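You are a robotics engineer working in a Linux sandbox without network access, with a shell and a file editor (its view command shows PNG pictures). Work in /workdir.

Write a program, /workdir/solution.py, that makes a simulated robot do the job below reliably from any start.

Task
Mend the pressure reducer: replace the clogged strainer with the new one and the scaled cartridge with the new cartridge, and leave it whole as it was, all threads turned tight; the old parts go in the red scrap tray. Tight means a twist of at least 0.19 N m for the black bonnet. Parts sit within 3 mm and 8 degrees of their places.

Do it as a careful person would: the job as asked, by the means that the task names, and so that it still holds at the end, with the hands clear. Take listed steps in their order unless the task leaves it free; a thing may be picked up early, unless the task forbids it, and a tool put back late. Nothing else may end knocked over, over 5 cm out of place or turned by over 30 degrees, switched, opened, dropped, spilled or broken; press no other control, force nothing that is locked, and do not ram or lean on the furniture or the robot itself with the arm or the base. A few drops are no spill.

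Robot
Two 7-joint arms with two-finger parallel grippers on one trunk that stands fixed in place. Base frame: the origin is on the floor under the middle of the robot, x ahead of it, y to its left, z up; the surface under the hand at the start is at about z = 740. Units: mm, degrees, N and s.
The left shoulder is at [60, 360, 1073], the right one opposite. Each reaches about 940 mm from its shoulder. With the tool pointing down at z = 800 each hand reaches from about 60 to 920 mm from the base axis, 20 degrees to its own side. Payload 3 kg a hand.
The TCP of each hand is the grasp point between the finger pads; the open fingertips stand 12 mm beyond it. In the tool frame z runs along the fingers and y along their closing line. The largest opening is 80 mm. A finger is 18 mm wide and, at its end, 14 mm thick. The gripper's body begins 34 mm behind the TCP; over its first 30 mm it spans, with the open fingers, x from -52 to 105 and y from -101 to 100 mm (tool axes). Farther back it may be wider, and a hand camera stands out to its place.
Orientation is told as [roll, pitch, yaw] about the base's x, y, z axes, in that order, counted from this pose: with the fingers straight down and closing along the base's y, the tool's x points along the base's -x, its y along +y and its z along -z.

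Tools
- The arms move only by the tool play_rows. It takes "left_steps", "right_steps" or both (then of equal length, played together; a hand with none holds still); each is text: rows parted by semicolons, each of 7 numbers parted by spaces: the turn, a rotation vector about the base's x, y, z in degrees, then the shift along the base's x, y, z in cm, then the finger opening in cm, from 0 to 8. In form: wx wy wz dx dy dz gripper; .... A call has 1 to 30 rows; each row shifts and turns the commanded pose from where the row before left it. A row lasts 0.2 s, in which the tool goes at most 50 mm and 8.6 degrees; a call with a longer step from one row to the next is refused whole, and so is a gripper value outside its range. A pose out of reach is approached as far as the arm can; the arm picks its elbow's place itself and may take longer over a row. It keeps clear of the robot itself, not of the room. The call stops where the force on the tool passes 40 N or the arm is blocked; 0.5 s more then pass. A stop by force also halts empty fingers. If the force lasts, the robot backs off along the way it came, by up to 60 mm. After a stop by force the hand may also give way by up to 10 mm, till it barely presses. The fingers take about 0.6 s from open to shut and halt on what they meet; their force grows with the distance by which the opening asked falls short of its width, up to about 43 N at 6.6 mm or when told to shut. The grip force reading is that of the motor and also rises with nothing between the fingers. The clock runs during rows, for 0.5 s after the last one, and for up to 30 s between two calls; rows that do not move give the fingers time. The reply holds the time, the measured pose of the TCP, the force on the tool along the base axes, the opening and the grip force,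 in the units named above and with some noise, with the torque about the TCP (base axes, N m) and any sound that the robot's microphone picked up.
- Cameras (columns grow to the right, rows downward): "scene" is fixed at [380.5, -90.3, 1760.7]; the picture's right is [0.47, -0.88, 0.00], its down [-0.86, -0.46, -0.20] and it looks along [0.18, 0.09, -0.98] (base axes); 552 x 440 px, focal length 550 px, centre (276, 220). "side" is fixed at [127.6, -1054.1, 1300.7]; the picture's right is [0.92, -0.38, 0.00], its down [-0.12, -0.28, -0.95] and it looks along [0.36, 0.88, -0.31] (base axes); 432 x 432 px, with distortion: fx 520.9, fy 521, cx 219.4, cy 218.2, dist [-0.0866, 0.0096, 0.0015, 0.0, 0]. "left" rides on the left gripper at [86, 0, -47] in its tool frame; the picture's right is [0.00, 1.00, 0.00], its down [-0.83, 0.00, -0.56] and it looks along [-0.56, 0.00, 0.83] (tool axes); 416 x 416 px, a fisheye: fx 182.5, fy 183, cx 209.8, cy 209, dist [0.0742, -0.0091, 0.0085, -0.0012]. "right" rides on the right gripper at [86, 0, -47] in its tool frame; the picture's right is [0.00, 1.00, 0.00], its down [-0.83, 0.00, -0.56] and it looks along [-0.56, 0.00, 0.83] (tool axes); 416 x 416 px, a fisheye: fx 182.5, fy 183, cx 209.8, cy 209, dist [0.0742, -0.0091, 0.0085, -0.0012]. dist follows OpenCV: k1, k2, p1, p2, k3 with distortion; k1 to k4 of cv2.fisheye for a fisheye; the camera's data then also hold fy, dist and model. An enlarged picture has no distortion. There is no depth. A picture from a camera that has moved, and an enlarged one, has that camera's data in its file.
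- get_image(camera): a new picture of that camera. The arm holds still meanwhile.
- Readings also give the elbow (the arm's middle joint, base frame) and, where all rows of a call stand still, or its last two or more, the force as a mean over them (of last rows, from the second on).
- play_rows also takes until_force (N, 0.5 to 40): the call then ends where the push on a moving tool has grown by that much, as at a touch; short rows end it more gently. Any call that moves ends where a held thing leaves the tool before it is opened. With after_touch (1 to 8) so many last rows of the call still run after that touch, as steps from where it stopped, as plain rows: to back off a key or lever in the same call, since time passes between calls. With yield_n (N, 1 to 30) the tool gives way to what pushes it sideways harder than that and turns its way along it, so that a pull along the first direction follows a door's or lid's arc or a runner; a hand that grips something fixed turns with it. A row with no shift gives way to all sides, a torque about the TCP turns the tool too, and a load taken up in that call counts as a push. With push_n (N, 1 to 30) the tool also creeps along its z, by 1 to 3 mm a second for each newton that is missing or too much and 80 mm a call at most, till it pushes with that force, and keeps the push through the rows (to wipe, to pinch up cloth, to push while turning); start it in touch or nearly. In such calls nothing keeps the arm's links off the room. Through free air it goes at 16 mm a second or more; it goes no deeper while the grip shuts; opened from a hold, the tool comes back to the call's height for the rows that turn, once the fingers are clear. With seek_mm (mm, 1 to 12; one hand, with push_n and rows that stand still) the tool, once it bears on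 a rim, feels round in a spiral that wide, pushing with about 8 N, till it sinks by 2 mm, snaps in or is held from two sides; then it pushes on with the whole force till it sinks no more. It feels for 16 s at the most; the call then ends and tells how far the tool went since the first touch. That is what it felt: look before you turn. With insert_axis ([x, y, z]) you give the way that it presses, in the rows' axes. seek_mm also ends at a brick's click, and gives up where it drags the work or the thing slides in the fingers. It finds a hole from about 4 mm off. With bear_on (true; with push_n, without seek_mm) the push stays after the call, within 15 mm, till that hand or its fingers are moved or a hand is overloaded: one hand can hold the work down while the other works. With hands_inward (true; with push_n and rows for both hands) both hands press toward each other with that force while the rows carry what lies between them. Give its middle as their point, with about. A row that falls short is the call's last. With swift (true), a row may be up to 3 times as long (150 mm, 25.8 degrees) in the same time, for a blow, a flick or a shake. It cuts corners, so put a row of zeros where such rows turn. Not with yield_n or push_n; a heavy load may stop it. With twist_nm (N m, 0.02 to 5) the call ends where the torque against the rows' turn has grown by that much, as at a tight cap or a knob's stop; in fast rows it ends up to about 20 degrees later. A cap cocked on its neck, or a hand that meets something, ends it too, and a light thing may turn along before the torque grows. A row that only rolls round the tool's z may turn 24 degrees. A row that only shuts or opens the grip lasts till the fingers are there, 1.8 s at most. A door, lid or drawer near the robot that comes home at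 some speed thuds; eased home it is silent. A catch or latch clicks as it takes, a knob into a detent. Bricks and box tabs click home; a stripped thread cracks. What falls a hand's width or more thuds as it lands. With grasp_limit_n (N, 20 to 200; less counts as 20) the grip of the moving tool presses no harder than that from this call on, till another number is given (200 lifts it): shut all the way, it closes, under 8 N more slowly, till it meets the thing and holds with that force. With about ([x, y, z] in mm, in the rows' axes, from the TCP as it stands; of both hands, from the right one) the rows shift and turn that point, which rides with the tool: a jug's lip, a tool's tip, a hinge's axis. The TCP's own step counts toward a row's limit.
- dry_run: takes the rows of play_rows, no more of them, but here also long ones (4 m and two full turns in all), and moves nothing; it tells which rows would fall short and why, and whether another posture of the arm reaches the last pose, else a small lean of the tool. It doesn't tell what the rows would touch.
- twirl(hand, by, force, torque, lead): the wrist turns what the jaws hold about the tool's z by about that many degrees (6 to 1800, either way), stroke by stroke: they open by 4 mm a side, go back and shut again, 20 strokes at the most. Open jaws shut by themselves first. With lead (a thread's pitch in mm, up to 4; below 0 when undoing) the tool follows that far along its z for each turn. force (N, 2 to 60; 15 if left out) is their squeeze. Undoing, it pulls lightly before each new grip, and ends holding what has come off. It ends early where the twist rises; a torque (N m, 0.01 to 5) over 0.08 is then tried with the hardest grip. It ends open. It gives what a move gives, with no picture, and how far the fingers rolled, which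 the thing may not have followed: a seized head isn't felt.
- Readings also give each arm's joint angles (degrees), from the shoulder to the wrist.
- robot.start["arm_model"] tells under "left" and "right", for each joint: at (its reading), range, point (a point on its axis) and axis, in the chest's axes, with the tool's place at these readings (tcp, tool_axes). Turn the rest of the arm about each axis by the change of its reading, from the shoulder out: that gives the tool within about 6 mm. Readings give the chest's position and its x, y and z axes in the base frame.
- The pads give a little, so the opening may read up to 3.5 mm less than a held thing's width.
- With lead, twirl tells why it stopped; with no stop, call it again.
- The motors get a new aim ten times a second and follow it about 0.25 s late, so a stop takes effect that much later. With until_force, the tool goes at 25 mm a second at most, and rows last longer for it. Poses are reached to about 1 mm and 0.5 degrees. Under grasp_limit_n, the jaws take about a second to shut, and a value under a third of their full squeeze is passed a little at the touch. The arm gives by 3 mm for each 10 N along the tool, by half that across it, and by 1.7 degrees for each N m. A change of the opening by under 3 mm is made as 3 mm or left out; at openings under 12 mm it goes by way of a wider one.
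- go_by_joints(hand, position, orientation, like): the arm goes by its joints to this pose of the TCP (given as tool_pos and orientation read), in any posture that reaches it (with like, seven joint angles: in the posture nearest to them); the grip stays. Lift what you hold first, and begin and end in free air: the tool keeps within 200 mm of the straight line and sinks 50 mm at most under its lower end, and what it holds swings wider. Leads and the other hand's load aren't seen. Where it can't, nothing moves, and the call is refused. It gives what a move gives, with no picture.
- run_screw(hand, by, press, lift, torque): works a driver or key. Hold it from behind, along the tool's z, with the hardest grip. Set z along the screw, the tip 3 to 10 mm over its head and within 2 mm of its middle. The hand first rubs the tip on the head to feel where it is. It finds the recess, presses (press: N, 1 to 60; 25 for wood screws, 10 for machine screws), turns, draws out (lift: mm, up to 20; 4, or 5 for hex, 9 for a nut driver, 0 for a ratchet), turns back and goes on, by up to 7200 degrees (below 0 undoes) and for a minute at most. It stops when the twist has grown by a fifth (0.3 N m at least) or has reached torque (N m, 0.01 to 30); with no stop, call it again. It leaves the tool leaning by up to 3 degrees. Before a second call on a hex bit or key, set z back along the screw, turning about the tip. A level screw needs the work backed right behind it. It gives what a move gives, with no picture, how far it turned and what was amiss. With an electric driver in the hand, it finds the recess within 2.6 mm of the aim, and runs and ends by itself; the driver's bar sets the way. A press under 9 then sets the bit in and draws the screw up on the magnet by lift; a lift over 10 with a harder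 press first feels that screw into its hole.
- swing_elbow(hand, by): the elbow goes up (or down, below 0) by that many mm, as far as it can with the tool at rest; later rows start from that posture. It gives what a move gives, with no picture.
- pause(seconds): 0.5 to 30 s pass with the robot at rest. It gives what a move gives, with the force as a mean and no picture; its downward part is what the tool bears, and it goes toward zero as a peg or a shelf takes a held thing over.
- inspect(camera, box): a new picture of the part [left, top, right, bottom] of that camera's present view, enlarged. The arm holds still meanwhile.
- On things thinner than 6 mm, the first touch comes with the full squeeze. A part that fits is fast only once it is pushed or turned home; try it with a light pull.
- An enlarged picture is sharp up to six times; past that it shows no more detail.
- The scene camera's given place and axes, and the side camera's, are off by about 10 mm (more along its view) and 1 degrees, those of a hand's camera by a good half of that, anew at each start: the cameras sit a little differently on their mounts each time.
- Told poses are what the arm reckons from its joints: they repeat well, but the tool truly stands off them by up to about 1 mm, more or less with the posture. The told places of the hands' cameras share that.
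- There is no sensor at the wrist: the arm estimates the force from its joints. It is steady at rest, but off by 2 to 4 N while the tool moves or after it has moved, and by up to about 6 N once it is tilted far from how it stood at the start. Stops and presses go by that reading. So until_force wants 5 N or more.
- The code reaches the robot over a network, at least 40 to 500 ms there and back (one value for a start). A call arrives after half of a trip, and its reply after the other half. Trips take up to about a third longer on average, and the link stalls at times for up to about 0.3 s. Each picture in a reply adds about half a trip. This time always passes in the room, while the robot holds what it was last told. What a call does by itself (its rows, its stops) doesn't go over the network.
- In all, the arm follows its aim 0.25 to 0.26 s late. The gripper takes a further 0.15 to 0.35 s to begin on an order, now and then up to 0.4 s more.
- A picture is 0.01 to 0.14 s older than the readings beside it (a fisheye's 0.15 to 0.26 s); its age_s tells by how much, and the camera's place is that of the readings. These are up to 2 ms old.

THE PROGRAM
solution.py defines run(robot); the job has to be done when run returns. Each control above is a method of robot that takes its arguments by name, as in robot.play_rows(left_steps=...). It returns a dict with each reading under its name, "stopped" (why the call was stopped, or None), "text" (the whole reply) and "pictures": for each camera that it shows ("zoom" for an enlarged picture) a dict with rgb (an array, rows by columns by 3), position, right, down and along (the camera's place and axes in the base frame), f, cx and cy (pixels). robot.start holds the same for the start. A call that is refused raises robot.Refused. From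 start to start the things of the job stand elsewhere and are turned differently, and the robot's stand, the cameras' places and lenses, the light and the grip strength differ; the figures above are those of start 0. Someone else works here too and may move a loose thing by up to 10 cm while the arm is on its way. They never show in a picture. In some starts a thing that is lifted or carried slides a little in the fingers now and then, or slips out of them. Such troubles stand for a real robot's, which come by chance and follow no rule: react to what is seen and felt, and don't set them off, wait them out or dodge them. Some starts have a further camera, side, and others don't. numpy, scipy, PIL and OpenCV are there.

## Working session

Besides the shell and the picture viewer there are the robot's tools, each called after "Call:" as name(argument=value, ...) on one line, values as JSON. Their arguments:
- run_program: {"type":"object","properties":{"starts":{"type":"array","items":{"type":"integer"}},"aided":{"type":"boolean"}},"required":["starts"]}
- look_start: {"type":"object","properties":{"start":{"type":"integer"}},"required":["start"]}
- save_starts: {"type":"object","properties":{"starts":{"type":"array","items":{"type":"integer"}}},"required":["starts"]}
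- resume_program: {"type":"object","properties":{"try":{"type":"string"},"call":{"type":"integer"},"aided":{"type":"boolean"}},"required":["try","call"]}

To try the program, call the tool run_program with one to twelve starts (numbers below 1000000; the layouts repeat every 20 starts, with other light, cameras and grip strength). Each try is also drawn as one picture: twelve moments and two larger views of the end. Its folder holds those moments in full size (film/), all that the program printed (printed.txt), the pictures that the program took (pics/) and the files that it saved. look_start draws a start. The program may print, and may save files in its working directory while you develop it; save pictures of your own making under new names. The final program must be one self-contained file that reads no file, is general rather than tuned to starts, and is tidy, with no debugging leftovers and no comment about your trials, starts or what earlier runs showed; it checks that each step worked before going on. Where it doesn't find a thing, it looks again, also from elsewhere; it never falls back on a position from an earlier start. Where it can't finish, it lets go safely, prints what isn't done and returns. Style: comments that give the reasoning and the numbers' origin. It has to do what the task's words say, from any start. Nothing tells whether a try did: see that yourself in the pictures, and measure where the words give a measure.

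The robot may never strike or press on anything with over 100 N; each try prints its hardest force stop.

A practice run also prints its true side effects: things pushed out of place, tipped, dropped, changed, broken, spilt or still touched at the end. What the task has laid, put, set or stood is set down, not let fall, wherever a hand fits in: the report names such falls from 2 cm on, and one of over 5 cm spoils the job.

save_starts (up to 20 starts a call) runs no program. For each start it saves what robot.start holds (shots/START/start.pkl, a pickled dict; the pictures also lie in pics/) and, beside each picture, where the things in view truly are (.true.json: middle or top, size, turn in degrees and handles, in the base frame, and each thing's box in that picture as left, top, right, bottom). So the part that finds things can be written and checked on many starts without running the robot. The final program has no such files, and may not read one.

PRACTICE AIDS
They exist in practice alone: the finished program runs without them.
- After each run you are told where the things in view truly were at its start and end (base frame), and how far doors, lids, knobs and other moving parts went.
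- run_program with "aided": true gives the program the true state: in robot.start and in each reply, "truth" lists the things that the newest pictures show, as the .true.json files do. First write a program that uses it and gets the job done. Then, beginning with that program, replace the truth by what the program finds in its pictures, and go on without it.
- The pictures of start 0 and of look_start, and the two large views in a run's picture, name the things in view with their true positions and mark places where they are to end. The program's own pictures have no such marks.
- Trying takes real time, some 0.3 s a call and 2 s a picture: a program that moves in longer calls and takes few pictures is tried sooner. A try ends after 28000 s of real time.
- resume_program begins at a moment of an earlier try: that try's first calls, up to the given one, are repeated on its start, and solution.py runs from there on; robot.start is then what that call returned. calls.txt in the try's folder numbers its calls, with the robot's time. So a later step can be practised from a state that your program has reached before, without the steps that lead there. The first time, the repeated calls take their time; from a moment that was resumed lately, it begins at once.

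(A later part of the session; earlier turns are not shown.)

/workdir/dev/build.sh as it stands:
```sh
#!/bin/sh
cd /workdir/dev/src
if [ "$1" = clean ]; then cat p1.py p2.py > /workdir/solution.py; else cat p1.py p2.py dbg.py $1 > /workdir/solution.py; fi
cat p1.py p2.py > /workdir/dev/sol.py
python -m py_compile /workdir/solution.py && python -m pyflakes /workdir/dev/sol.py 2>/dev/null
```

Call:
resume_program(try="061_start4028", call=571, aided=true)

```text
start 4028: the program ran to its end; ended at 959 s after 41 calls; force stops 0; side effects: none; picture: runs/062_start4028/film.png
truly, at the start (base frame, mm): new strainer middle [425.0, -87.0, 759.0], turned -178.0 degrees; new cartridge middle [549.0, -234.0, 769.0], turned 153.0 degrees; black bonnet middle [535.0, -85.0, 857.0], turned -90.0 degrees; scrap top [491.0, 93.0, 744.0], turned -86.0 degrees; long cut tube middle [640.0, 210.0, 754.0], turned 0.0 degrees; long cut tube middle [592.0, 210.0, 754.0], turned 0.0 degrees; long cut tube middle [688.0, 210.0, 754.0], turned 0.0 degrees; red-handled ball valve middle [504.0, 299.0, 765.0], turned -84.0 degrees; red scrap tray middle [491.0, 93.0, 754.0], turned -86.0 degrees; bright copper tee middle [447.0, 236.0, 749.0], turned 175.0 degrees; pressure reducer leaflet middle [809.0, -82.0, 873.0], turned -107.0 degrees
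truly, at the end (base frame, mm): new strainer middle [535.0, -85.0, 803.0], turned -178.0 degrees; new cartridge middle [535.0, -84.0, 818.0], turned 154.0 degrees; black bonnet middle [535.0, -85.0, 857.0], turned -72.0 degrees; clogged strainer middle [515.0, 93.0, 763.0], turned -135.0 degrees; scaled cartridge middle [469.0, 91.0, 773.0], turned -90.0 degrees; scrap top [491.0, 93.0, 744.0], turned -86.0 degrees; red scrap tray middle [491.0, 93.0, 754.0], turned -86.0 degrees; pressure reducer leaflet middle [809.0, -82.0, 873.0], turned -107.0 degrees; long cut tube middle [592.0, 210.0, 754.0], turned 0.0 degrees; long cut tube middle [640.0, 210.0, 754.0], turned 0.0 degrees; long cut tube middle [688.0, 210.0, 754.0], turned 0.0 degrees; bright copper tee middle [447.0, 236.0, 749.0], turned 175.0 degrees; blue-handled ball valve middle [484.0, 512.0, 765.0], turned -98.0 degrees; red-handled ball valve middle [504.0, 299.0, 765.0], turned -84.0 degrees; bright end cap middle [450.0, 455.0, 747.0], turned 90.0 degrees; bright end cap middle [444.0, 400.0, 747.0], turned 90.0 degrees
{'name': 'black bonnet', 'centre': [535.0, -85.0, 857.0], 'size': [49.0, 49.0, 102.0], 'yaw': -72.0, 'tilt': 0, 'foot_top_z': [806.0, 908.0]}
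hand 88 twist 0.25 bonnet yaw -72.0 857.0
hand 86 twist 0.25 bonnet yaw -72.0 857.0
hand 84 twist 0.13 bonnet yaw -72.0 857.0
hand 82 twist 0.06 bonnet yaw -72.0 857.0
hand 80 twist 0.22 bonnet yaw -72.0 857.0
hand 78 twist 0.14 bonnet yaw -72.0 857.0
hand 76 twist 0.6 bonnet yaw -72.0 857.0
hand 74 twist 0.57 bonnet yaw -72.0 857.0
hand 72 twist 0.72 bonnet yaw -72.0 857.0
hand 70 twist 0.59 bonnet yaw -72.0 857.0
hand 68 twist 0.59 bonnet yaw -72.0 857.0
hand 66 twist 0.6 bonnet yaw -72.0 857.0
hand 64 twist 0.49 bonnet yaw -72.0 857.0
hand 62 twist 0.45 bonnet yaw -72.0 857.0
hand 60 twist 0.44 bonnet yaw -72.0 857.0
hand 58 twist 0.37 bonnet yaw -72.0 857.0
hand 56 twist 0.41 bonnet yaw -72.0 857.0
```

Call:
resume_program(try="061_start4029", call=527, aided=true)

```text
start 4029: the program ran to its end; ended at 873 s after 41 calls; force stops 0; side effects: none; picture: runs/063_start4029/film.png
truly, at the start (base frame, mm): new strainer middle [586.0, 120.0, 759.0], turned -27.0 degrees; new cartridge middle [369.0, -102.0, 769.0], turned 83.0 degrees; black bonnet middle [485.0, 65.0, 857.0], turned -90.0 degrees; scrap top [483.0, 239.0, 744.0], turned -97.0 degrees; red scrap tray middle [483.0, 239.0, 754.0], turned -97.0 degrees; long cut tube middle [542.0, 360.0, 754.0], turned 0.0 degrees; bright copper tee middle [397.0, 386.0, 749.0], turned 175.0 degrees; red-handled ball valve middle [454.0, 449.0, 765.0], turned -84.0 degrees; long cut tube middle [590.0, 360.0, 754.0], turned 0.0 degrees; pressure reducer leaflet middle [759.0, 45.0, 873.0], turned -95.0 degrees; long cut tube middle [638.0, 360.0, 754.0], turned 0.0 degrees; bright end cap middle [402.0, 495.0, 747.0], turned 90.0 degrees
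truly, at the end (base frame, mm): new strainer middle [485.0, 65.0, 803.0], turned -26.0 degrees; new cartridge middle [486.0, 65.0, 818.0], turned 83.0 degrees; black bonnet middle [485.0, 65.0, 857.0], turned -58.0 degrees; clogged strainer middle [508.0, 236.0, 763.0], turned -90.0 degrees; scaled cartridge middle [458.0, 242.0, 773.0], turned -120.0 degrees; scrap top [482.0, 239.0, 744.0], turned -97.0 degrees; red scrap tray middle [482.0, 239.0, 754.0], turned -97.0 degrees; pressure reducer leaflet middle [759.0, 45.0, 873.0], turned -95.0 degrees; long cut tube middle [542.0, 360.0, 754.0], turned 0.0 degrees; long cut tube middle [590.0, 360.0, 754.0], turned 0.0 degrees; long cut tube middle [638.0, 360.0, 754.0], turned 0.0 degrees; bright copper tee middle [397.0, 386.0, 749.0], turned 175.0 degrees; red-handled ball valve middle [454.0, 449.0, 765.0], turned -84.0 degrees; bright end cap middle [402.0, 495.0, 747.0], turned 90.0 degrees; bright end cap middle [394.0, 550.0, 747.0], turned 90.0 degrees; bright copper elbow middle [468.0, 556.0, 749.0], turned 155.0 degrees
{'name': 'black bonnet', 'centre': [485.0, 65.0, 857.0], 'size': [49.0, 49.0, 102.0], 'yaw': -58.0, 'tilt': 0, 'foot_top_z': [806.0, 908.0]}
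hand 88 twist 0.47 bonnet yaw -58.0 857.0
hand 86 twist 0.47 bonnet yaw -58.0 857.0
hand 84 twist 0.47 bonnet yaw -58.0 857.0
hand 82 twist 0.38 bonnet yaw -58.0 857.0
hand 80 twist 0.49 bonnet yaw -58.0 857.0
hand 78 twist 0.47 bonnet yaw -58.0 857.0
hand 76 twist 0.43 bonnet yaw -58.0 857.0
hand 74 twist 0.4 bonnet yaw -58.0 857.0
hand 72 twist 0.33 bonnet yaw -58.0 857.0
hand 70 twist 0.12 bonnet yaw -58.0 857.0
hand 68 twist 0.13 bonnet yaw -58.0 857.0
hand 66 twist 0.03 bonnet yaw -58.0 857.0
hand 64 twist 0.06 bonnet yaw -58.0 857.0
hand 62 twist 0.15 bonnet yaw -58.0 857.0
hand 60 twist 0.31 bonnet yaw -58.0 857.0
hand 58 twist 0.57 bonnet yaw -58.0 857.0
hand 56 twist 0.64 bonnet yaw -58.0 857.0
```

```bash
cd /workdir/dev; ./build.sh clean; cmp ../solution.py clean_061.py && cmp ../solution.py ../runs/061_start4020/solution.py && echo same
```

```text
same
```

Call:
run_program(starts=[4030,4031,4032,4033,4034,4035,4036,4037,4038,4039])

```text
start 4030: the program ran to its end; ended at 782 s after 524 calls; force stops 0; side effects: none; picture: runs/064_start4030/film.png
truly, at the start (base frame, mm): new strainer middle [660.0, -15.0, 759.0], turned 33.0 degrees; new cartridge middle [672.0, 65.0, 769.0], turned -63.0 degrees; black bonnet middle [535.0, 15.0, 857.0], turned -90.0 degrees; scrap top [469.0, 217.0, 744.0], turned -86.0 degrees; long cut tube middle [592.0, 310.0, 754.0], turned 0.0 degrees; long cut tube middle [640.0, 310.0, 754.0], turned 0.0 degrees; long cut tube middle [688.0, 310.0, 754.0], turned 0.0 degrees; red-handled ball valve middle [504.0, 399.0, 765.0], turned -84.0 degrees; red scrap tray middle [469.0, 217.0, 754.0], turned -86.0 degrees; bright copper tee middle [447.0, 336.0, 749.0], turned 175.0 degrees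; bright end cap middle [452.0, 445.0, 747.0], turned 90.0 degrees; blue soldering case middle [745.0, -470.0, 759.0], turned -90.0 degrees; bright copper elbow middle [517.0, 506.0, 749.0], turned 155.0 degrees; pressure reducer leaflet middle [870.0, 3.0, 873.0], turned -91.0 degrees
truly, at the end (base frame, mm): new strainer middle [535.0, 15.0, 803.0], turned 19.0 degrees; new cartridge middle [535.0, 15.0, 818.0], turned -64.0 degrees; black bonnet middle [535.0, 15.0, 857.0], turned 94.0 degrees; clogged strainer middle [493.0, 218.0, 763.0], turned -103.0 degrees; scaled cartridge middle [442.0, 217.0, 773.0], turned -90.0 degrees; scrap top [469.0, 217.0, 744.0], turned -86.0 degrees; red scrap tray middle [469.0, 217.0, 754.0], turned -86.0 degrees; long cut tube middle [592.0, 310.0, 754.0], turned 0.0 degrees; bright copper tee middle [447.0, 336.0, 749.0], turned 175.0 degrees; red-handled ball valve middle [504.0, 399.0, 765.0], turned -84.0 degrees; long cut tube middle [640.0, 310.0, 754.0], turned 0.0 degrees; long cut tube middle [688.0, 310.0, 754.0], turned 0.0 degrees; bright end cap middle [452.0, 445.0, 747.0], turned 90.0 degrees; bright end cap middle [444.0, 500.0, 747.0], turned 90.0 degrees; bright copper elbow middle [517.0, 506.0, 749.0], turned 155.0 degrees; bright end cap middle [450.0, 555.0, 747.0], turned 90.0 degrees
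The bonnet sinks no more and bears a twist of 0.66 N m.
Done.

start 4031: the program ran to its end; ended at 1003 s after 572 calls; force stops 0; side effects: none; picture: runs/064_start4031/film.png
truly, at the start (base frame, mm): new strainer middle [693.0, 26.0, 759.0], turned -14.0 degrees; new cartridge middle [679.0, -174.0, 769.0], turned 154.0 degrees; black bonnet middle [535.0, -85.0, 857.0], turned -90.0 degrees; scrap top [481.0, 118.0, 744.0], turned -98.0 degrees; red-handled ball valve middle [504.0, 299.0, 765.0], turned -84.0 degrees; bright copper tee middle [447.0, 236.0, 749.0], turned 175.0 degrees; long cut tube middle [592.0, 210.0, 754.0], turned 0.0 degrees; red scrap tray middle [481.0, 118.0, 754.0], turned -98.0 degrees; bright end cap middle [452.0, 345.0, 747.0], turned 90.0 degrees; long cut tube middle [640.0, 210.0, 754.0], turned 0.0 degrees; bright end cap middle [444.0, 400.0, 747.0], turned 90.0 degrees; bright copper elbow middle [518.0, 406.0, 749.0], turned 155.0 degrees; long cut tube middle [688.0, 210.0, 754.0], turned 0.0 degrees
truly, at the end (base frame, mm): new strainer middle [535.0, -84.0, 803.0], turned -14.0 degrees; new cartridge middle [535.0, -84.0, 818.0], turned 154.0 degrees; black bonnet middle [535.0, -85.0, 857.0], turned 91.0 degrees; clogged strainer middle [506.0, 114.0, 763.0], turned -89.0 degrees; scaled cartridge middle [459.0, 123.0, 773.0], turned -90.0 degrees; scrap top [481.0, 118.0, 744.0], turned -98.0 degrees; red scrap tray middle [481.0, 118.0, 754.0], turned -98.0 degrees; long cut tube middle [592.0, 210.0, 754.0], turned 0.0 degrees; bright copper tee middle [447.0, 236.0, 749.0], turned 175.0 degrees; long cut tube middle [640.0, 210.0, 754.0], turned 0.0 degrees; red-handled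 ball valve middle [504.0, 299.0, 765.0], turned -84.0 degrees; long cut tube middle [688.0, 210.0, 754.0], turned 0.0 degrees; bright end cap middle [452.0, 345.0, 747.0], turned 90.0 degrees; blue-handled ball valve middle [484.0, 512.0, 765.0], turned -98.0 degrees; bright end cap middle [450.0, 455.0, 747.0], turned 90.0 degrees; bright end cap middle [444.0, 400.0, 747.0], turned 90.0 degrees
Trouble: stopped in row 4 (right hand): the held thing left the tool
The bonnet sinks no more and bears a twist of 0.53 N m.
Done.

start 4032: the program ran to its end; ended at 942 s after 571 calls; force stops 0; side effects: none; picture: runs/064_start4032/film.png
truly, at the start (base frame, mm): new strainer middle [717.0, -67.0, 759.0], turned 91.0 degrees; new cartridge middle [469.0, -162.0, 769.0], turned -175.0 degrees; black bonnet middle [535.0, -85.0, 857.0], turned -90.0 degrees; scrap top [507.0, 86.0, 744.0], turned -77.0 degrees; red-handled ball valve middle [504.0, 299.0, 765.0], turned -84.0 degrees; long cut tube middle [592.0, 210.0, 754.0], turned 0.0 degrees; bright copper tee middle [447.0, 236.0, 749.0], turned 175.0 degrees; long cut tube middle [640.0, 210.0, 754.0], turned 0.0 degrees; red scrap tray middle [507.0, 86.0, 754.0], turned -77.0 degrees; bright end cap middle [452.0, 345.0, 747.0], turned 90.0 degrees; long cut tube middle [688.0, 210.0, 754.0], turned 0.0 degrees
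truly, at the end (base frame, mm): new strainer middle [535.0, -86.0, 803.0], turned 92.0 degrees; new cartridge middle [536.0, -85.0, 818.0], turned -170.0 degrees; black bonnet middle [535.0, -85.0, 857.0], turned 93.0 degrees; clogged strainer middle [483.0, 79.0, 763.0], turned -90.0 degrees; scaled cartridge middle [532.0, 89.0, 773.0], turned -90.0 degrees; scrap top [507.0, 85.0, 744.0], turned -77.0 degrees; red scrap tray middle [507.0, 85.0, 754.0], turned -77.0 degrees; bright copper tee middle [447.0, 236.0, 749.0], turned 175.0 degrees; long cut tube middle [592.0, 210.0, 754.0], turned 0.0 degrees; long cut tube middle [640.0, 210.0, 754.0], turned 0.0 degrees; red-handled ball valve middle [504.0, 299.0, 765.0], turned -84.0 degrees; long cut tube middle [688.0, 210.0, 754.0], turned 0.0 degrees; bright end cap middle [452.0, 345.0, 747.0], turned 90.0 degrees; blue-handled ball valve middle [484.0, 512.0, 765.0], turned -98.0 degrees; bright end cap middle [450.0, 455.0, 747.0], turned 90.0 degrees; bright end cap middle [444.0, 400.0, 747.0], turned 90.0 degrees
Trouble: the new cartridge may have been moved
The bonnet sinks no more and bears a twist of 0.68 N m.
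Done.

start 4033: the program ran to its end; ended at 977 s after 566 calls; force stops 0; side effects: none; picture: runs/064_start4033/film.png
truly, at the start (base frame, mm): new strainer middle [442.0, -42.0, 759.0], turned -111.0 degrees; new cartridge middle [616.0, 21.0, 769.0], turned 67.0 degrees; black bonnet middle [535.0, -85.0, 857.0], turned -90.0 degrees; scrap top [473.0, 124.0, 744.0], turned -71.0 degrees; red-handled ball valve middle [504.0, 299.0, 765.0], turned -84.0 degrees; long cut tube middle [592.0, 210.0, 754.0], turned 0.0 degrees; bright copper tee middle [447.0, 236.0, 749.0], turned 175.0 degrees; long cut tube middle [640.0, 210.0, 754.0], turned 0.0 degrees; red scrap tray middle [473.0, 124.0, 754.0], turned -71.0 degrees
truly, at the end (base frame, mm): new strainer middle [535.0, -85.0, 803.0], turned -112.0 degrees; new cartridge middle [536.0, -86.0, 818.0], turned 67.0 degrees; black bonnet middle [535.0, -85.0, 857.0], turned 93.0 degrees; clogged strainer middle [454.0, 117.0, 763.0], turned -90.0 degrees; scaled cartridge middle [496.0, 132.0, 773.0], turned -60.0 degrees; scrap top [473.0, 124.0, 744.0], turned -71.0 degrees; red scrap tray middle [473.0, 124.0, 754.0], turned -71.0 degrees; bright copper tee middle [447.0, 236.0, 749.0], turned 175.0 degrees; long cut tube middle [592.0, 210.0, 754.0], turned 0.0 degrees; red-handled ball valve middle [504.0, 299.0, 765.0], turned -84.0 degrees; long cut tube middle [640.0, 210.0, 754.0], turned 0.0 degrees; bright end cap middle [452.0, 345.0, 747.0], turned 90.0 degrees; long cut tube middle [688.0, 210.0, 754.0], turned 0.0 degrees; blue-handled ball valve middle [484.0, 512.0, 765.0], turned -98.0 degrees; bright end cap middle [450.0, 455.0, 747.0], turned 90.0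 degrees; bright end cap middle [444.0, 400.0, 747.0], turned 90.0 degrees
Trouble: the tray has been moved
The bonnet sinks no more and bears a twist of 0.54 N m.
Done.

start 4034: the program ran to its end; ended at 777 s after 534 calls; force stops 0; side effects: none; picture: runs/064_start4034/film.png
truly, at the start (base frame, mm): new strainer middle [595.0, -87.0, 759.0], turned -55.0 degrees; new cartridge middle [465.0, -176.0, 769.0], turned -95.0 degrees; black bonnet middle [485.0, -35.0, 857.0], turned -90.0 degrees; scrap top [438.0, 158.0, 744.0], turned -116.0 degrees; red scrap tray middle [438.0, 158.0, 754.0], turned -116.0 degrees; long cut tube middle [542.0, 260.0, 754.0], turned 0.0 degrees; long cut tube middle [590.0, 260.0, 754.0], turned 0.0 degrees; red-handled ball valve middle [454.0, 349.0, 765.0], turned -84.0 degrees; bright copper tee middle [397.0, 286.0, 749.0], turned 175.0 degrees; long cut tube middle [638.0, 260.0, 754.0], turned 0.0 degrees; bright end cap middle [402.0, 395.0, 747.0], turned 90.0 degrees; pressure reducer leaflet middle [795.0, -53.0, 873.0], turned -93.0 degrees
truly, at the end (base frame, mm): new strainer middle [485.0, -35.0, 803.0], turned -55.0 degrees; new cartridge middle [485.0, -35.0, 818.0], turned -86.0 degrees; black bonnet middle [485.0, -35.0, 857.0], turned 94.0 degrees; clogged strainer middle [459.0, 148.0, 763.0], turned -89.0 degrees; scaled cartridge middle [418.0, 168.0, 773.0], turned -90.0 degrees; scrap top [438.0, 158.0, 744.0], turned -116.0 degrees; red scrap tray middle [438.0, 158.0, 754.0], turned -116.0 degrees; long cut tube middle [542.0, 260.0, 754.0], turned 0.0 degrees; bright copper tee middle [397.0, 286.0, 749.0], turned 175.0 degrees; long cut tube middle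 [590.0, 260.0, 754.0], turned 0.0 degrees; red-handled ball valve middle [454.0, 349.0, 765.0], turned -84.0 degrees; long cut tube middle [638.0, 260.0, 754.0], turned 0.0 degrees; bright end cap middle [402.0, 395.0, 747.0], turned 90.0 degrees; blue-handled ball valve middle [434.0, 562.0, 765.0], turned -98.0 degrees; bright end cap middle [400.0, 505.0, 747.0], turned 90.0 degrees; bright end cap middle [394.0, 450.0, 747.0], turned 90.0 degrees
Trouble: the new cartridge may have been moved
The bonnet sinks no more and bears a twist of 0.59 N m.
Done.

start 4035: the program ran to its end; ended at 793 s after 533 calls; force stops 0; side effects: none; picture: runs/064_start4035/film.png
truly, at the start (base frame, mm): new strainer middle [602.0, -153.0, 759.0], turned 46.0 degrees; new cartridge middle [686.0, 37.0, 769.0], turned -31.0 degrees; black bonnet middle [535.0, 15.0, 857.0], turned -90.0 degrees; scrap top [479.0, 192.0, 744.0], turned -57.0 degrees; long cut tube middle [592.0, 310.0, 754.0], turned 0.0 degrees; long cut tube middle [640.0, 310.0, 754.0], turned 0.0 degrees; red scrap tray middle [479.0, 192.0, 754.0], turned -57.0 degrees; long cut tube middle [688.0, 310.0, 754.0], turned 0.0 degrees; red-handled ball valve middle [504.0, 399.0, 765.0], turned -84.0 degrees
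truly, at the end (base frame, mm): new strainer middle [534.0, 15.0, 803.0], turned 49.0 degrees; new cartridge middle [534.0, 15.0, 818.0], turned -30.0 degrees; black bonnet middle [535.0, 15.0, 857.0], turned 94.0 degrees; clogged strainer middle [459.0, 179.0, 763.0], turned -103.0 degrees; scaled cartridge middle [500.0, 205.0, 773.0], turned -90.0 degrees; scrap top [479.0, 192.0, 744.0], turned -57.0 degrees; red scrap tray middle [479.0, 192.0, 754.0], turned -57.0 degrees; bright copper tee middle [447.0, 336.0, 749.0], turned 175.0 degrees; long cut tube middle [592.0, 310.0, 754.0], turned 0.0 degrees; red-handled ball valve middle [504.0, 399.0, 765.0], turned -84.0 degrees; long cut tube middle [640.0, 310.0, 754.0], turned 0.0 degrees; long cut tube middle [688.0, 310.0, 754.0], turned 0.0 degrees; bright end cap middle [452.0, 445.0, 747.0], turned 90.0 degrees; bright end cap middle [444.0, 500.0, 747.0], turned 90.0 degrees; bright end cap middle [450.0, 555.0, 747.0], turned 90.0 degrees; blue-handled ball valve middle [484.0, 612.0, 765.0], turned -98.0 degrees
The bonnet sinks no more and bears a twist of 0.44 N m.
Done.

start 4036: the program ran to its end; ended at 1024 s after 547 calls; force stops 0; side effects: none; picture: runs/064_start4036/film.png
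truly, at the start (base frame, mm): new strainer middle [455.0, -261.0, 759.0], turned 88.0 degrees; new cartridge middle [636.0, -231.0, 769.0], turned -148.0 degrees; black bonnet middle [535.0, -135.0, 857.0], turned -90.0 degrees; scrap top [487.0, 53.0, 744.0], turned -62.0 degrees; long cut tube middle [688.0, 160.0, 754.0], turned 0.0 degrees; long cut tube middle [640.0, 160.0, 754.0], turned 0.0 degrees; long cut tube middle [592.0, 160.0, 754.0], turned 0.0 degrees; pressure reducer leaflet middle [836.0, -94.0, 873.0], turned -88.0 degrees; red-handled ball valve middle [504.0, 249.0, 765.0], turned -84.0 degrees; riser leaflet middle [899.0, 350.0, 873.0], turned -90.0 degrees; red scrap tray middle [487.0, 53.0, 754.0], turned -62.0 degrees
truly, at the end (base frame, mm): new strainer middle [535.0, -135.0, 803.0], turned 89.0 degrees; new cartridge middle [536.0, -135.0, 818.0], turned -148.0 degrees; black bonnet middle [535.0, -135.0, 857.0], turned 48.0 degrees; clogged strainer middle [465.0, 43.0, 763.0], turned -90.0 degrees; scaled cartridge middle [509.0, 65.0, 773.0], turned -90.0 degrees; scrap top [487.0, 53.0, 744.0], turned -62.0 degrees; red scrap tray middle [487.0, 53.0, 754.0], turned -62.0 degrees; bright copper tee middle [447.0, 186.0, 749.0], turned 175.0 degrees; long cut tube middle [592.0, 160.0, 754.0], turned 0.0 degrees; red-handled ball valve middle [504.0, 249.0, 765.0], turned -84.0 degrees; long cut tube middle [640.0, 160.0, 754.0], turned 0.0 degrees; long cut tube middle [688.0, 160.0, 754.0], turned 0.0 degrees; bright end cap middle [452.0, 295.0, 747.0], turned 90.0 degrees; blue-handled ball valve middle [484.0, 462.0, 765.0], turned -98.0 degrees; medium cut tube middle [558.0, 522.0, 778.0], turned 90.0 degrees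; bright copper tee middle [457.0, 534.0, 749.0], turned -172.0 degrees
Trouble: stopped in row 6 (right hand): the held thing left the tool
Trouble: the slip ring may have been moved
Trouble: stopped in row 9 (right hand): the held thing left the tool
The bonnet sinks no more and bears a twist of 0.42 N m.
Done.

start 4037: the program ran to its end; ended at 936 s after 561 calls; force stops 0; side effects: none; picture: runs/064_start4037/film.png
truly, at the start (base frame, mm): new strainer middle [472.0, 4.0, 759.0], turned 91.0 degrees; new cartridge middle [718.0, -144.0, 769.0], turned -159.0 degrees; black bonnet middle [535.0, -35.0, 857.0], turned -90.0 degrees; scrap top [475.0, 161.0, 744.0], turned -97.0 degrees; long cut tube middle [592.0, 260.0, 754.0], turned 0.0 degrees; long cut tube middle [640.0, 260.0, 754.0], turned 0.0 degrees; red-handled ball valve middle [504.0, 349.0, 765.0], turned -84.0 degrees; long cut tube middle [688.0, 260.0, 754.0], turned 0.0 degrees; red scrap tray middle [475.0, 161.0, 754.0], turned -97.0 degrees; bright copper tee middle [447.0, 286.0, 749.0], turned 175.0 degrees; bright end cap middle [452.0, 395.0, 747.0], turned 90.0 degrees; bright copper elbow middle [517.0, 456.0, 749.0], turned 155.0 degrees; bright end cap middle [444.0, 450.0, 747.0], turned 90.0 degrees
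truly, at the end (base frame, mm): new strainer middle [535.0, -35.0, 803.0], turned 90.0 degrees; new cartridge middle [536.0, -35.0, 818.0], turned -160.0 degrees; black bonnet middle [535.0, -35.0, 857.0], turned 91.0 degrees; clogged strainer middle [499.0, 157.0, 763.0], turned -165.0 degrees; scaled cartridge middle [450.0, 163.0, 773.0], turned -90.0 degrees; scrap top [475.0, 161.0, 744.0], turned -97.0 degrees; red scrap tray middle [475.0, 161.0, 754.0], turned -97.0 degrees; long cut tube middle [592.0, 260.0, 754.0], turned 0.0 degrees; bright copper tee middle [447.0, 286.0, 749.0], turned 175.0 degrees; long cut tube middle [640.0, 260.0, 754.0], turned 0.0 degrees; red-handled ball valve middle [504.0, 349.0, 765.0], turned -84.0 degrees; long cut tube middle [688.0, 260.0, 754.0], turned 0.0 degrees; bright end cap middle [452.0, 395.0, 747.0], turned 90.0 degrees; blue-handled ball valve middle [484.0, 562.0, 765.0], turned -98.0 degrees; bright end cap middle [444.0, 450.0, 747.0], turned 90.0 degrees; bright end cap middle [450.0, 505.0, 747.0], turned 90.0 degrees
The bonnet sinks no more and bears a twist of 0.49 N m.
Done.

start 4038: the program ran to its end; ended at 793 s after 547 calls; force stops 0; side effects: none; picture: runs/064_start4038/film.png
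truly, at the start (base frame, mm): new strainer middle [431.0, -142.0, 759.0], turned 62.0 degrees; new cartridge middle [391.0, 61.0, 769.0], turned 160.0 degrees; black bonnet middle [485.0, 15.0, 857.0], turned -90.0 degrees; scrap top [471.0, 188.0, 744.0], turned -78.0 degrees; long cut tube middle [590.0, 310.0, 754.0], turned 0.0 degrees; long cut tube middle [638.0, 310.0, 754.0], turned 0.0 degrees; long cut tube middle [542.0, 310.0, 754.0], turned 0.0 degrees; red-handled ball valve middle [454.0, 399.0, 765.0], turned -84.0 degrees; red scrap tray middle [471.0, 188.0, 754.0], turned -78.0 degrees; bright copper tee middle [397.0, 336.0, 749.0], turned 175.0 degrees; bright end cap middle [402.0, 445.0, 747.0], turned 90.0 degrees; bright copper elbow middle [468.0, 506.0, 749.0], turned 155.0 degrees; riser leaflet middle [849.0, 500.0, 873.0], turned -90.0 degrees; bright end cap middle [394.0, 500.0, 747.0], turned 90.0 degrees
truly, at the end (base frame, mm): new strainer middle [485.0, 14.0, 803.0], turned 63.0 degrees; new cartridge middle [486.0, 15.0, 818.0], turned 159.0 degrees; black bonnet middle [485.0, 15.0, 857.0], turned 93.0 degrees; clogged strainer middle [448.0, 184.0, 763.0], turned -165.0 degrees; scaled cartridge middle [497.0, 193.0, 773.0], turned -90.0 degrees; scrap top [471.0, 188.0, 744.0], turned -78.0 degrees; red scrap tray middle [471.0, 188.0, 754.0], turned -78.0 degrees; long cut tube middle [542.0, 310.0, 754.0], turned 0.0 degrees; bright copper tee middle [397.0, 336.0, 749.0], turned 175.0 degrees; long cut tube middle [590.0, 310.0, 754.0], turned 0.0 degrees; red-handled ball valve middle [454.0, 399.0, 765.0], turned -84.0 degrees; long cut tube middle [638.0, 310.0, 754.0], turned 0.0 degrees; bright end cap middle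 [402.0, 445.0, 747.0], turned 90.0 degrees; bright end cap middle [394.0, 500.0, 747.0], turned 90.0 degrees; bright end cap middle [400.0, 555.0, 747.0], turned 90.0 degrees; bright copper elbow middle [468.0, 506.0, 749.0], turned 155.0 degrees
The bonnet sinks no more and bears a twist of 0.51 N m.
Done.

start 4039: the program ran to its end; ended at 1201 s after 688 calls; force stops 0; side effects: none; picture: runs/064_start4039/film.png
truly, at the start (base frame, mm): new strainer middle [572.0, -194.0, 759.0], turned 148.0 degrees; new cartridge middle [401.0, -122.0, 769.0], turned 122.0 degrees; black bonnet middle [485.0, -85.0, 857.0], turned -90.0 degrees; scrap top [479.0, 95.0, 744.0], turned -87.0 degrees; long cut tube middle [542.0, 210.0, 754.0], turned 0.0 degrees; long cut tube middle [590.0, 210.0, 754.0], turned 0.0 degrees; red-handled ball valve middle [454.0, 299.0, 765.0], turned -84.0 degrees; long cut tube middle [638.0, 210.0, 754.0], turned 0.0 degrees; red scrap tray middle [479.0, 95.0, 754.0], turned -87.0 degrees; bright copper tee middle [397.0, 236.0, 749.0], turned 175.0 degrees; bright end cap middle [402.0, 345.0, 747.0], turned 90.0 degrees; bright copper elbow middle [467.0, 406.0, 749.0], turned 155.0 degrees
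truly, at the end (base frame, mm): new strainer middle [486.0, -85.0, 803.0], turned 148.0 degrees; new cartridge middle [486.0, -85.0, 818.0], turned 122.0 degrees; black bonnet middle [485.0, -85.0, 857.0], turned 93.0 degrees; clogged strainer middle [455.0, 91.0, 763.0], turned -105.0 degrees; scaled cartridge middle [504.0, 96.0, 773.0], turned -90.0 degrees; scrap top [479.0, 95.0, 744.0], turned -87.0 degrees; red scrap tray middle [479.0, 95.0, 754.0], turned -87.0 degrees; long cut tube middle [542.0, 210.0, 754.0], turned 0.0 degrees; bright copper tee middle [397.0, 236.0, 749.0], turned 175.0 degrees; long cut tube middle [590.0, 210.0, 754.0], turned 0.0 degrees; red-handled ball valve middle [454.0, 299.0, 765.0], turned -84.0 degrees; long cut tube middle [638.0, 210.0, 754.0], turned 0.0 degrees; blue-handled ball valve middle [434.0, 512.0, 765.0], turned -98.0 degrees; bright end cap middle [402.0, 345.0, 747.0], turned 90.0 degrees; medium cut tube middle [508.0, 572.0, 778.0], turned 90.0 degrees; bright end cap middle [400.0, 455.0, 747.0], turned 90.0 degrees
Trouble: stopped in row 4 (right hand): the held thing left the tool
Trouble: stopped in row 5 (right hand): the held thing left the tool
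Trouble: the spring plate may have been moved
Trouble: the spring had to be pushed into the open
The bonnet sinks no more and bears a twist of 0.63 N m.
Done.
```

View /workdir/runs/064_start4039/film.png

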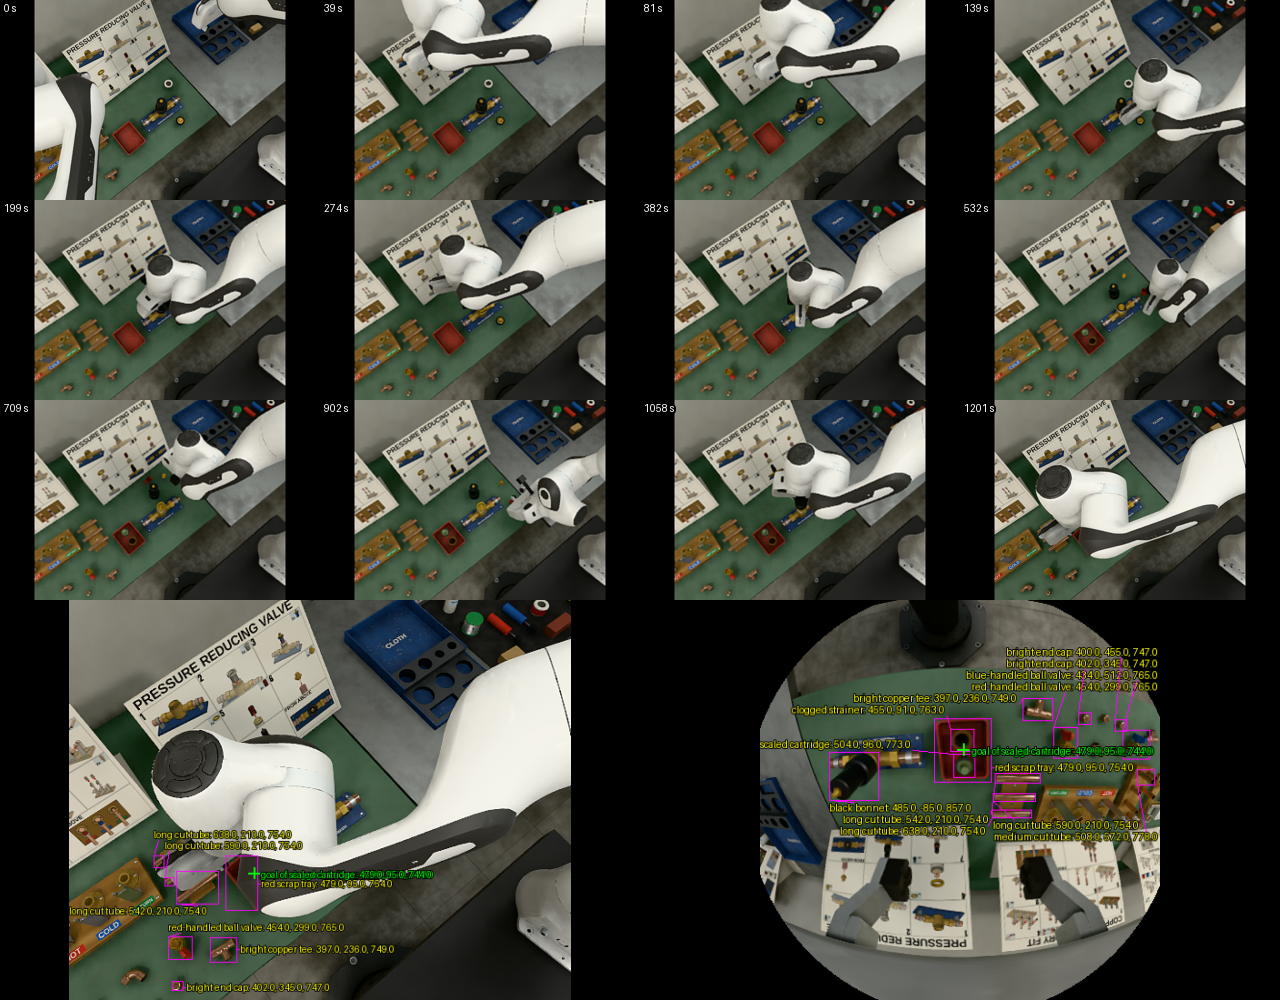

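```bash
cd /workdir; cmp solution.py runs/064_start4039/solution.py && cmp solution.py runs/061_start4020/solution.py && echo "same file as tested"; grep -n -i "trial\|earlier run\|start [0-9]\|debug\|todo\|pickle\|open(\|truth\|aided" solution.py; awk 'length>120' solution.py | wc -l; grep -c "left the tool" runs/06[14]_*/printed.txt | grep -v ":0"; grep -h "twist of" runs/06[14]_*/printed.txt | grep -o "0\.[0-9]*" | sort -n | sed -n '1p;$p'
```

```text
same file as tested
1290:        poses = [Pose(spot + 22 * UP, np.array([0, 0, yaw]), cost)   # the fingertips start 10 mm over the mat
0
runs/061_start4022/printed.txt:1
runs/061_start4024/printed.txt:1
runs/061_start4027/printed.txt:1
runs/064_start4031/printed.txt:1
runs/064_start4036/printed.txt:2
runs/064_start4039/printed.txt:2
0.27
0.70
```

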